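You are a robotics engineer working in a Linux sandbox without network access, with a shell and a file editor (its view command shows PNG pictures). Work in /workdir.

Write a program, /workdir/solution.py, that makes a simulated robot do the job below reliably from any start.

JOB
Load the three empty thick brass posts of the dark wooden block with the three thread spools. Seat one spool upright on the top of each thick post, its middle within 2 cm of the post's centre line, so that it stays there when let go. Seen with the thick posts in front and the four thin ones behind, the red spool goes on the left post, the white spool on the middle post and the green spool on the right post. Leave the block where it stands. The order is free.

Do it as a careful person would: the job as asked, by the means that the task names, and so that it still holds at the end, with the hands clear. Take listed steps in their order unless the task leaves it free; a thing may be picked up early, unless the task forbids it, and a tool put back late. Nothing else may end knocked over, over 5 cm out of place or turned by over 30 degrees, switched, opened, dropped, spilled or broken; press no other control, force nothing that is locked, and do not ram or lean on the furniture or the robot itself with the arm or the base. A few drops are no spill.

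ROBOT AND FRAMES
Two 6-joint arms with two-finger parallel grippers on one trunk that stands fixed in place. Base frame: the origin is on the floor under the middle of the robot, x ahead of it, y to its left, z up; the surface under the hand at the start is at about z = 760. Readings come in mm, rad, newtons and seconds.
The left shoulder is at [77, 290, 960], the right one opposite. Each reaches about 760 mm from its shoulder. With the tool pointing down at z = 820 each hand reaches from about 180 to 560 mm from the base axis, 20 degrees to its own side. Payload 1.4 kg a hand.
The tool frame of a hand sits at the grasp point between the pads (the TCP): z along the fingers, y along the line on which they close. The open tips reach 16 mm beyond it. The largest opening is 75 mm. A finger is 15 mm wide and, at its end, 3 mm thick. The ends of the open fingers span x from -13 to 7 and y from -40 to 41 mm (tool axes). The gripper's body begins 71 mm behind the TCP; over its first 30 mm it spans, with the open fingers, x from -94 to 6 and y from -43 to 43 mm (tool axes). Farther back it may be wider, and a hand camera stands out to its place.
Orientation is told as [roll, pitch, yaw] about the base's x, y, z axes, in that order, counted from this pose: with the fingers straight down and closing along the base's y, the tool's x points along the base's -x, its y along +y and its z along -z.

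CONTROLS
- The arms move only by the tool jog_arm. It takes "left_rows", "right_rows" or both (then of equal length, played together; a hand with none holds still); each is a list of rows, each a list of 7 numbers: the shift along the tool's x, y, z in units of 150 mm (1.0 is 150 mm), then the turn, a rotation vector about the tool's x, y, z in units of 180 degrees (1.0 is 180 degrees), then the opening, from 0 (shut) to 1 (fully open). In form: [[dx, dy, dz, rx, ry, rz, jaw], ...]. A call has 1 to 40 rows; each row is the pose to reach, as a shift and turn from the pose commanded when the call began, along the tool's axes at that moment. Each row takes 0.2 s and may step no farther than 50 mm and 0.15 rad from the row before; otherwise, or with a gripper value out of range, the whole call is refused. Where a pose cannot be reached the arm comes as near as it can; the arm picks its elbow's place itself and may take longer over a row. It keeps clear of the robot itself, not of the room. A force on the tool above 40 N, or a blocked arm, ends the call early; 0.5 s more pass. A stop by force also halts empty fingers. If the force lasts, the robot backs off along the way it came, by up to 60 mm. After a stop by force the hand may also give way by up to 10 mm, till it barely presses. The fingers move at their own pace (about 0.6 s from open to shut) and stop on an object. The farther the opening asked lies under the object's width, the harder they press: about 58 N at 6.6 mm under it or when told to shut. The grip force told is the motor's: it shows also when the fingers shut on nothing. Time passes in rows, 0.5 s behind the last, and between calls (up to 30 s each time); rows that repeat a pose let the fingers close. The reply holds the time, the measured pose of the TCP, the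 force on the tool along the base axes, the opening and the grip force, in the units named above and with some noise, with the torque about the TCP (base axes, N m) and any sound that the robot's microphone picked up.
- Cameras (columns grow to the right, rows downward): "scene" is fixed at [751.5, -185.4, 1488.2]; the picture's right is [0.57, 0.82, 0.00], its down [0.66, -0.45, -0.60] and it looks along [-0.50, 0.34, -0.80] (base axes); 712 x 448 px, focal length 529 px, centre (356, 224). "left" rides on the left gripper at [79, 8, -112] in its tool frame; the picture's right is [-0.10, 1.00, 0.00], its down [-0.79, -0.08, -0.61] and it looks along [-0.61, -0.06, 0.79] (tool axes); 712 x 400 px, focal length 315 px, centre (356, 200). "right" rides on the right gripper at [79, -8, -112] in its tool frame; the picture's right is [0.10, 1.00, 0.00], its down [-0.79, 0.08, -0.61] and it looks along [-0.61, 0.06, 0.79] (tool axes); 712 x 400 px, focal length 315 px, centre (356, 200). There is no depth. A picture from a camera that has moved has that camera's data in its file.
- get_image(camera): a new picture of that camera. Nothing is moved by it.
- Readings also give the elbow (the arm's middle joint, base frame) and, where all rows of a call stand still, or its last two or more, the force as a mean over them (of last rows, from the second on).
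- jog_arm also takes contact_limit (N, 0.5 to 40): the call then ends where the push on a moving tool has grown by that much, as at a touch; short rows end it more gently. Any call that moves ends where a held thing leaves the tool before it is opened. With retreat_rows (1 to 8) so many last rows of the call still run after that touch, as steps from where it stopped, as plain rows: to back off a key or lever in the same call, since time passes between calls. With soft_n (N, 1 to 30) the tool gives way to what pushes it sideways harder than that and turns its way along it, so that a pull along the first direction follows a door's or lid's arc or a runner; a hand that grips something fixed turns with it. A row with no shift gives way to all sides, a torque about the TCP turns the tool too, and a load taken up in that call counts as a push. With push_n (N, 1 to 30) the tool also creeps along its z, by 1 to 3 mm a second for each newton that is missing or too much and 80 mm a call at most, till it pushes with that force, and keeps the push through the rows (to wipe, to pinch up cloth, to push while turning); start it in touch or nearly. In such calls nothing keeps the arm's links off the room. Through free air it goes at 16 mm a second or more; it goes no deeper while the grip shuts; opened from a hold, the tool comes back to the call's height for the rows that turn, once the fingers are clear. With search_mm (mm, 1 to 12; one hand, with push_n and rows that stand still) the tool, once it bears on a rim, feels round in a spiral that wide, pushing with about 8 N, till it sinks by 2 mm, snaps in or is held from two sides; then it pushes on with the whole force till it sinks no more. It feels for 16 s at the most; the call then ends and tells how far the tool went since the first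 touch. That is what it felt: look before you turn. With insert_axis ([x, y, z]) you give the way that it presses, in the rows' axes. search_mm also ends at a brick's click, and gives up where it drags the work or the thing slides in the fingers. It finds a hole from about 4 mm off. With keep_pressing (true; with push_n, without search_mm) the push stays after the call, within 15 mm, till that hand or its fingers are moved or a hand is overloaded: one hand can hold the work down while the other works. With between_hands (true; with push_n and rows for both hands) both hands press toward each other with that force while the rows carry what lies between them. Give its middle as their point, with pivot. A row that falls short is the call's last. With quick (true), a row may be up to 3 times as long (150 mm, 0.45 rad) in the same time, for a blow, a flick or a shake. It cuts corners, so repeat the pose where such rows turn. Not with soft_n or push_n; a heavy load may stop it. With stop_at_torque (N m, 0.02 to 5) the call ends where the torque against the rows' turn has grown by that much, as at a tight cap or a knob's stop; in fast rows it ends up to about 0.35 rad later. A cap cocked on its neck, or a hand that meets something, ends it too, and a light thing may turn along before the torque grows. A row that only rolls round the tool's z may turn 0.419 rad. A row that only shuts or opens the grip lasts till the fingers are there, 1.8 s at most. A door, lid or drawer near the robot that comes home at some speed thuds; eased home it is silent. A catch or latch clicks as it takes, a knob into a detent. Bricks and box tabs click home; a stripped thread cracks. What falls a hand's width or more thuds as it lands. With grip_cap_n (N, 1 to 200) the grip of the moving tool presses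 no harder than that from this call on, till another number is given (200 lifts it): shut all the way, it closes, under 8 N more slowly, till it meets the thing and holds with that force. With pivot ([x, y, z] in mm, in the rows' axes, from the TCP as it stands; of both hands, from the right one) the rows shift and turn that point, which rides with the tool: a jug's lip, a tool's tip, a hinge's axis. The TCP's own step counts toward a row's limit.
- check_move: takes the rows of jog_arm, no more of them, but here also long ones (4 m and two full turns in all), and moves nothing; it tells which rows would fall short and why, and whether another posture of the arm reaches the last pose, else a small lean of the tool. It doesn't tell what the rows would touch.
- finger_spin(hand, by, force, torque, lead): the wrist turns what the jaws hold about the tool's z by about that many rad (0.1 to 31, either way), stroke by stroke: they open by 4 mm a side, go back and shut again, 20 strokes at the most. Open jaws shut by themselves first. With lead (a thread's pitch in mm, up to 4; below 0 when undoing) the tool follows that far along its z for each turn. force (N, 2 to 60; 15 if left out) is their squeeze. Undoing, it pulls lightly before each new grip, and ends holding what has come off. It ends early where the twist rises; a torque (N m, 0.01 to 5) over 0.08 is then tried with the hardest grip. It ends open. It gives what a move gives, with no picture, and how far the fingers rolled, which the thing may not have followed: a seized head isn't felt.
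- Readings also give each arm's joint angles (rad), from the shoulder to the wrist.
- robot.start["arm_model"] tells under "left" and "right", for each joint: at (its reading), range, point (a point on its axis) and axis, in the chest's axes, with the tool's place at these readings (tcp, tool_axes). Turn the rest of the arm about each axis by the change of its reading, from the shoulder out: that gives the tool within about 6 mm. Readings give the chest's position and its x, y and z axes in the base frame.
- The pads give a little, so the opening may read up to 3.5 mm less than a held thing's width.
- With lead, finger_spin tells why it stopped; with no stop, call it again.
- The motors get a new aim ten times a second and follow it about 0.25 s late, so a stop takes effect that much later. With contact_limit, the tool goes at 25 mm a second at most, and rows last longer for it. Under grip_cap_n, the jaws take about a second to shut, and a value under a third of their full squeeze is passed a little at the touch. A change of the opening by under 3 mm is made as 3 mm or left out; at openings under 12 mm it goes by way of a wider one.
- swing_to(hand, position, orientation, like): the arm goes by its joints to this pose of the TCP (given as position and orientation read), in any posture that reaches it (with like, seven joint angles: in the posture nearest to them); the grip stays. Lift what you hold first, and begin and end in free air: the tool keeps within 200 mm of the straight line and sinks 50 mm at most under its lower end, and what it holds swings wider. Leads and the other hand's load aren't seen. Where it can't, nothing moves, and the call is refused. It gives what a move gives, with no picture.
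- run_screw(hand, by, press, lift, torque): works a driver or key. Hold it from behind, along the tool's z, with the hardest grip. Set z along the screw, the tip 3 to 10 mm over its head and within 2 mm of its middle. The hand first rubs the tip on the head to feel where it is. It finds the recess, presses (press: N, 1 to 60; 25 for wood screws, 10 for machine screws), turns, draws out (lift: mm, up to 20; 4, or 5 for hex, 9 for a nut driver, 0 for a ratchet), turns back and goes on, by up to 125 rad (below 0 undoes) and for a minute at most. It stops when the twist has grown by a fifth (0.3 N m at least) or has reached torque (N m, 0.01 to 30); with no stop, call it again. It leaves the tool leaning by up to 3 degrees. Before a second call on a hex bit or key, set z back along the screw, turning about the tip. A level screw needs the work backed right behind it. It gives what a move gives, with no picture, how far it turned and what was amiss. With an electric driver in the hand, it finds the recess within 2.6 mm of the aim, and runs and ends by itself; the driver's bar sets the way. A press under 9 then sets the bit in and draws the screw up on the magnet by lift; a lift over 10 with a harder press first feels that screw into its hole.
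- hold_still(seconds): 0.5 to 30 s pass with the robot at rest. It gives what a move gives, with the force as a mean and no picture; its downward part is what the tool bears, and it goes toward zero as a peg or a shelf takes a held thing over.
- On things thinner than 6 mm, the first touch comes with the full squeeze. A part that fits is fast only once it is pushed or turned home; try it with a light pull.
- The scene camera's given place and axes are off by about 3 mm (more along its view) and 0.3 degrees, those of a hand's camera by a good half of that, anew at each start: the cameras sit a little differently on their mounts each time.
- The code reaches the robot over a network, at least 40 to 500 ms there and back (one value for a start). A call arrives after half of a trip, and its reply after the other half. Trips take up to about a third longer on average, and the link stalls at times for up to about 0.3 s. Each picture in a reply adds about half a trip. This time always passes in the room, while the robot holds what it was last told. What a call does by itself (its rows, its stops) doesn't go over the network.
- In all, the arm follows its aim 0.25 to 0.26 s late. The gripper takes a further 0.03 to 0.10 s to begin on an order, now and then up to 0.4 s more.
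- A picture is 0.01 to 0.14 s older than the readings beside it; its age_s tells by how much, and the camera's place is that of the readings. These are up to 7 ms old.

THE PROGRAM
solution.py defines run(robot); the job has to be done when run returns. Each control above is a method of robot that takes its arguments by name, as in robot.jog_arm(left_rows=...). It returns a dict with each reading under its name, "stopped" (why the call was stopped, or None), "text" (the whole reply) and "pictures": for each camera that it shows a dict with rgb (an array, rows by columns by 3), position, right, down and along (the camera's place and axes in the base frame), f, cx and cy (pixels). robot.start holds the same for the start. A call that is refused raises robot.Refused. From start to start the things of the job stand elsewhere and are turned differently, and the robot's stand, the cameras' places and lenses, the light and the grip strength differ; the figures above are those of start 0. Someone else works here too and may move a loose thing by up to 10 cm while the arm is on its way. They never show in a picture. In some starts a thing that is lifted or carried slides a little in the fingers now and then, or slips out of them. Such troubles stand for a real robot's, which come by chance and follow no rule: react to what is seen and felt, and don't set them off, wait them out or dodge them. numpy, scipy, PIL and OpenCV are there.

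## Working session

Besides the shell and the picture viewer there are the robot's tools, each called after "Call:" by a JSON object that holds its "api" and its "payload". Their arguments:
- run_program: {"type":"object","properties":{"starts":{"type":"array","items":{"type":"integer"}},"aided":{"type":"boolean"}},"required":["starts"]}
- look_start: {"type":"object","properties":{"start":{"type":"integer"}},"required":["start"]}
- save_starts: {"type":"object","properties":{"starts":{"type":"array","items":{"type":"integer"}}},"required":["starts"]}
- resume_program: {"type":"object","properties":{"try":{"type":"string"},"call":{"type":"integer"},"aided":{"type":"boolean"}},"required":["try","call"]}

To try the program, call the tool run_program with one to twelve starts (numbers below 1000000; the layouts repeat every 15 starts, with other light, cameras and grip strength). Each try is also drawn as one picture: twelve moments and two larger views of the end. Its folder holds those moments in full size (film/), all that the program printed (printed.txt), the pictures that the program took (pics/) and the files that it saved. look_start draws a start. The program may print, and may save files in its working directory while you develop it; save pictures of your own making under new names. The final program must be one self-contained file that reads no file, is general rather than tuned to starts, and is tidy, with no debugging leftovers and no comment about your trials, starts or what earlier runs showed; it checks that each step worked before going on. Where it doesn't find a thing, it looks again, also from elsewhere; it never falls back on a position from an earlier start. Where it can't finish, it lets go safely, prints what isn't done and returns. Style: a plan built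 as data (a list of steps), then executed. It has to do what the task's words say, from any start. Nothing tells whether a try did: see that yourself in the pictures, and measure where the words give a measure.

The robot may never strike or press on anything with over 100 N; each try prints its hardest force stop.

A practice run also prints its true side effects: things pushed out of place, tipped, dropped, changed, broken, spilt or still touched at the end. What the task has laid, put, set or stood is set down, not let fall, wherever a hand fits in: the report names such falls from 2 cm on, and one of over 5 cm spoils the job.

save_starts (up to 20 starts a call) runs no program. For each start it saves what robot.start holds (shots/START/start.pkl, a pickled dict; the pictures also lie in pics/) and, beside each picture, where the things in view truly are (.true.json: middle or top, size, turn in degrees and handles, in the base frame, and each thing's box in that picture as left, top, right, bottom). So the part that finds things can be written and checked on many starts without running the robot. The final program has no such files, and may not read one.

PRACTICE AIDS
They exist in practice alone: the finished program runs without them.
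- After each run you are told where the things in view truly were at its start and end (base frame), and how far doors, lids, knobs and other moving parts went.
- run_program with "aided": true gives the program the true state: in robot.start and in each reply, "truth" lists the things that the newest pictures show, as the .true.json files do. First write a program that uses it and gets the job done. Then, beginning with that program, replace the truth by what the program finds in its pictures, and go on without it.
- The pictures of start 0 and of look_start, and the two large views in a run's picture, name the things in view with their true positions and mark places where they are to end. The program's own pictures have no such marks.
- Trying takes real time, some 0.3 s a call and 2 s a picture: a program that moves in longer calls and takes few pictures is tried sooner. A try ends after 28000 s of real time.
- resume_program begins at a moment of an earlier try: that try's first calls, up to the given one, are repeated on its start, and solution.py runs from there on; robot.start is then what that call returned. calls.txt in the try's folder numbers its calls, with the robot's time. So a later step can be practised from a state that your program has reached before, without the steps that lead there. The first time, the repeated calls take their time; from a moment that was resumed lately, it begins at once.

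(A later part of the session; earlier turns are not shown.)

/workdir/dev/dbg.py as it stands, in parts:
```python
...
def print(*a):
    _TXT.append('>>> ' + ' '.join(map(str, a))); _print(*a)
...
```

View /workdir/pics/ends.png

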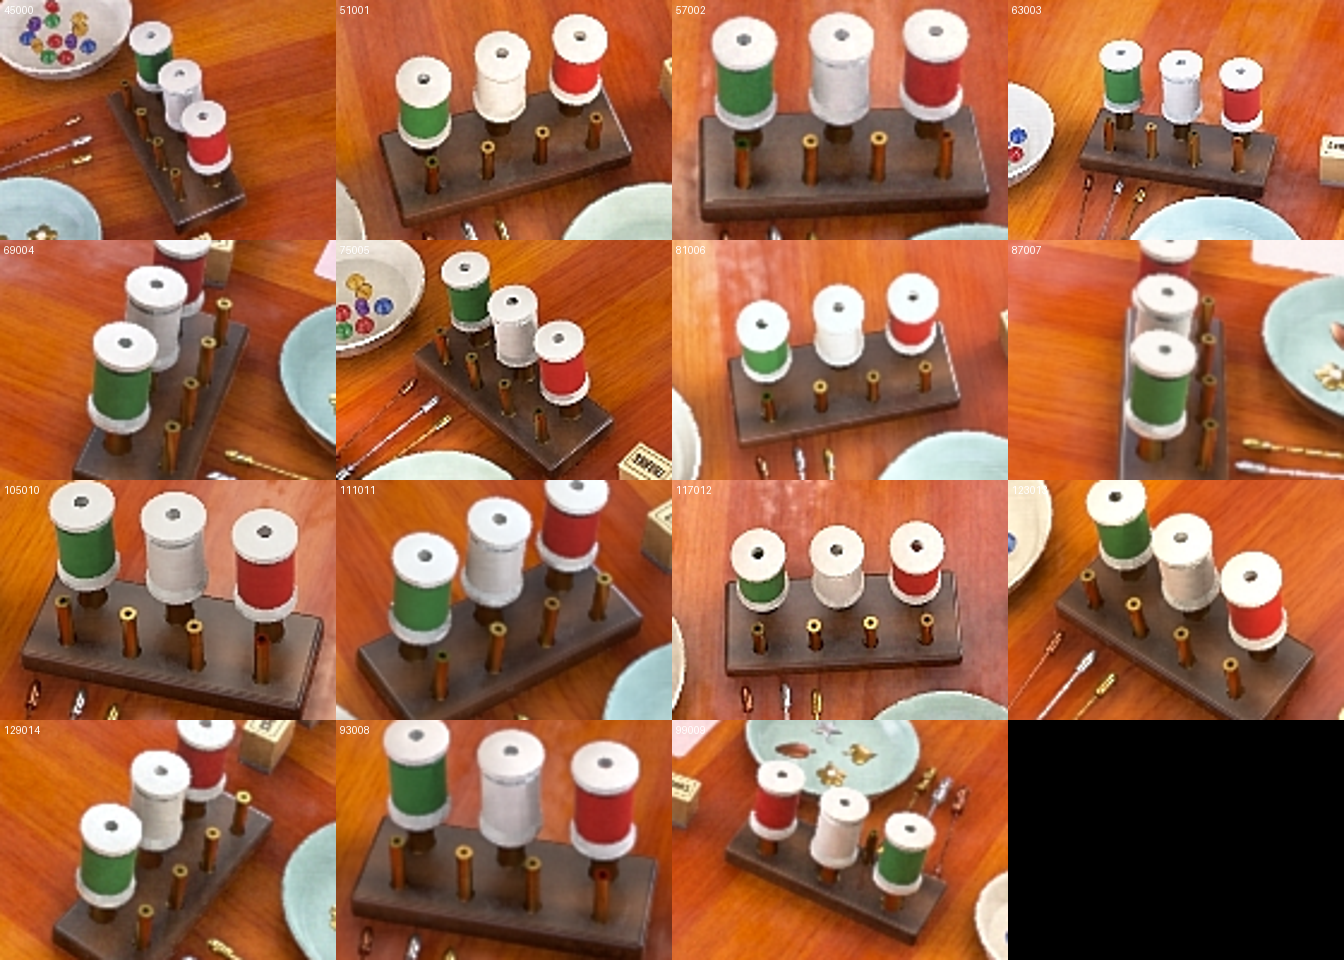

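```bash
cd /workdir; ls runs | head -3; for r in $(ls runs | head -2); do wc -l runs/$r/solution.py runs/$r/calls.txt | head -2; grep -c "jog_arm" runs/$r/calls.txt; head -c 300 runs/$r/printed.txt; echo; done; head -c 700 runs/$(ls runs | head -1)/solution.py; echo; grep -n -i -E "open\(|pickle|truth|debug|trial|todo|LAST_Q|\.note" solution.py; grep -n "print(" solution.py; python3 -c "import solution; print('ok')"
```

```text
002_start0
003_start3
004_start11
  43 runs/002_start0/solution.py
  36 runs/002_start0/calls.txt
29
[[436.0, 167.0, 781.0], [434.0, 58.0, 781.0], [428.0, -6.0, 781.0]] {'name': 'stick pin stand', 'centre': [533.0, 17.0, 780.0], 'size': [130.0, 52.0, 40.0], 'yaw': -85.0, 'tilt': 0, 'foot_top_z': [760.0, 800.0]}
t 2.7 right cmd [ 280. -330. 1000.] err [-1.8 -0.4 -0.5] rot [-0.4  0.  -0.1] F [-2.5, 1
  53 runs/003_start3/solution.py
 164 runs/003_start3/calls.txt
128

import numpy as np, pickle
from scipy.spatial.transform import Rotation as Rot
R0=np.diag([-1.,1,-1])
np.set_printoptions(precision=1,suppress=True,linewidth=170)
def tool_R(head,tilt): return Rot.from_euler('xyz',[0,-tilt,head],degrees=True).as_matrix()@R0
class Arm:
    def __init__(s,robot,side):
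        s.r=robot;s.side=side;s.jaw=1.;s.take(robot.start);s.cp,s.cR=s.p.copy(),s.R.copy()
    def take(s,rep):
        s.rep=rep
        s.p=np.array(rep[s.side+'_position'],float);s.R=Rot.from_euler('xyz',rep[s.side+'_orientation']).as_matrix()@R0
    def cmd(s,p,R,jaw=None,step=30,hold=0,**kw):
        if jaw is not None: s.jaw=jaw
        d=s.cR.T@(np.array(p)-s.cp);w=Rot.from_matrix(s.cR.T@R
1303:        print(f"Setback: {setback}.")
1319:    print(f"Not seated: {', '.join(missing)}." if missing else "All three spools are seated.")
ok
```

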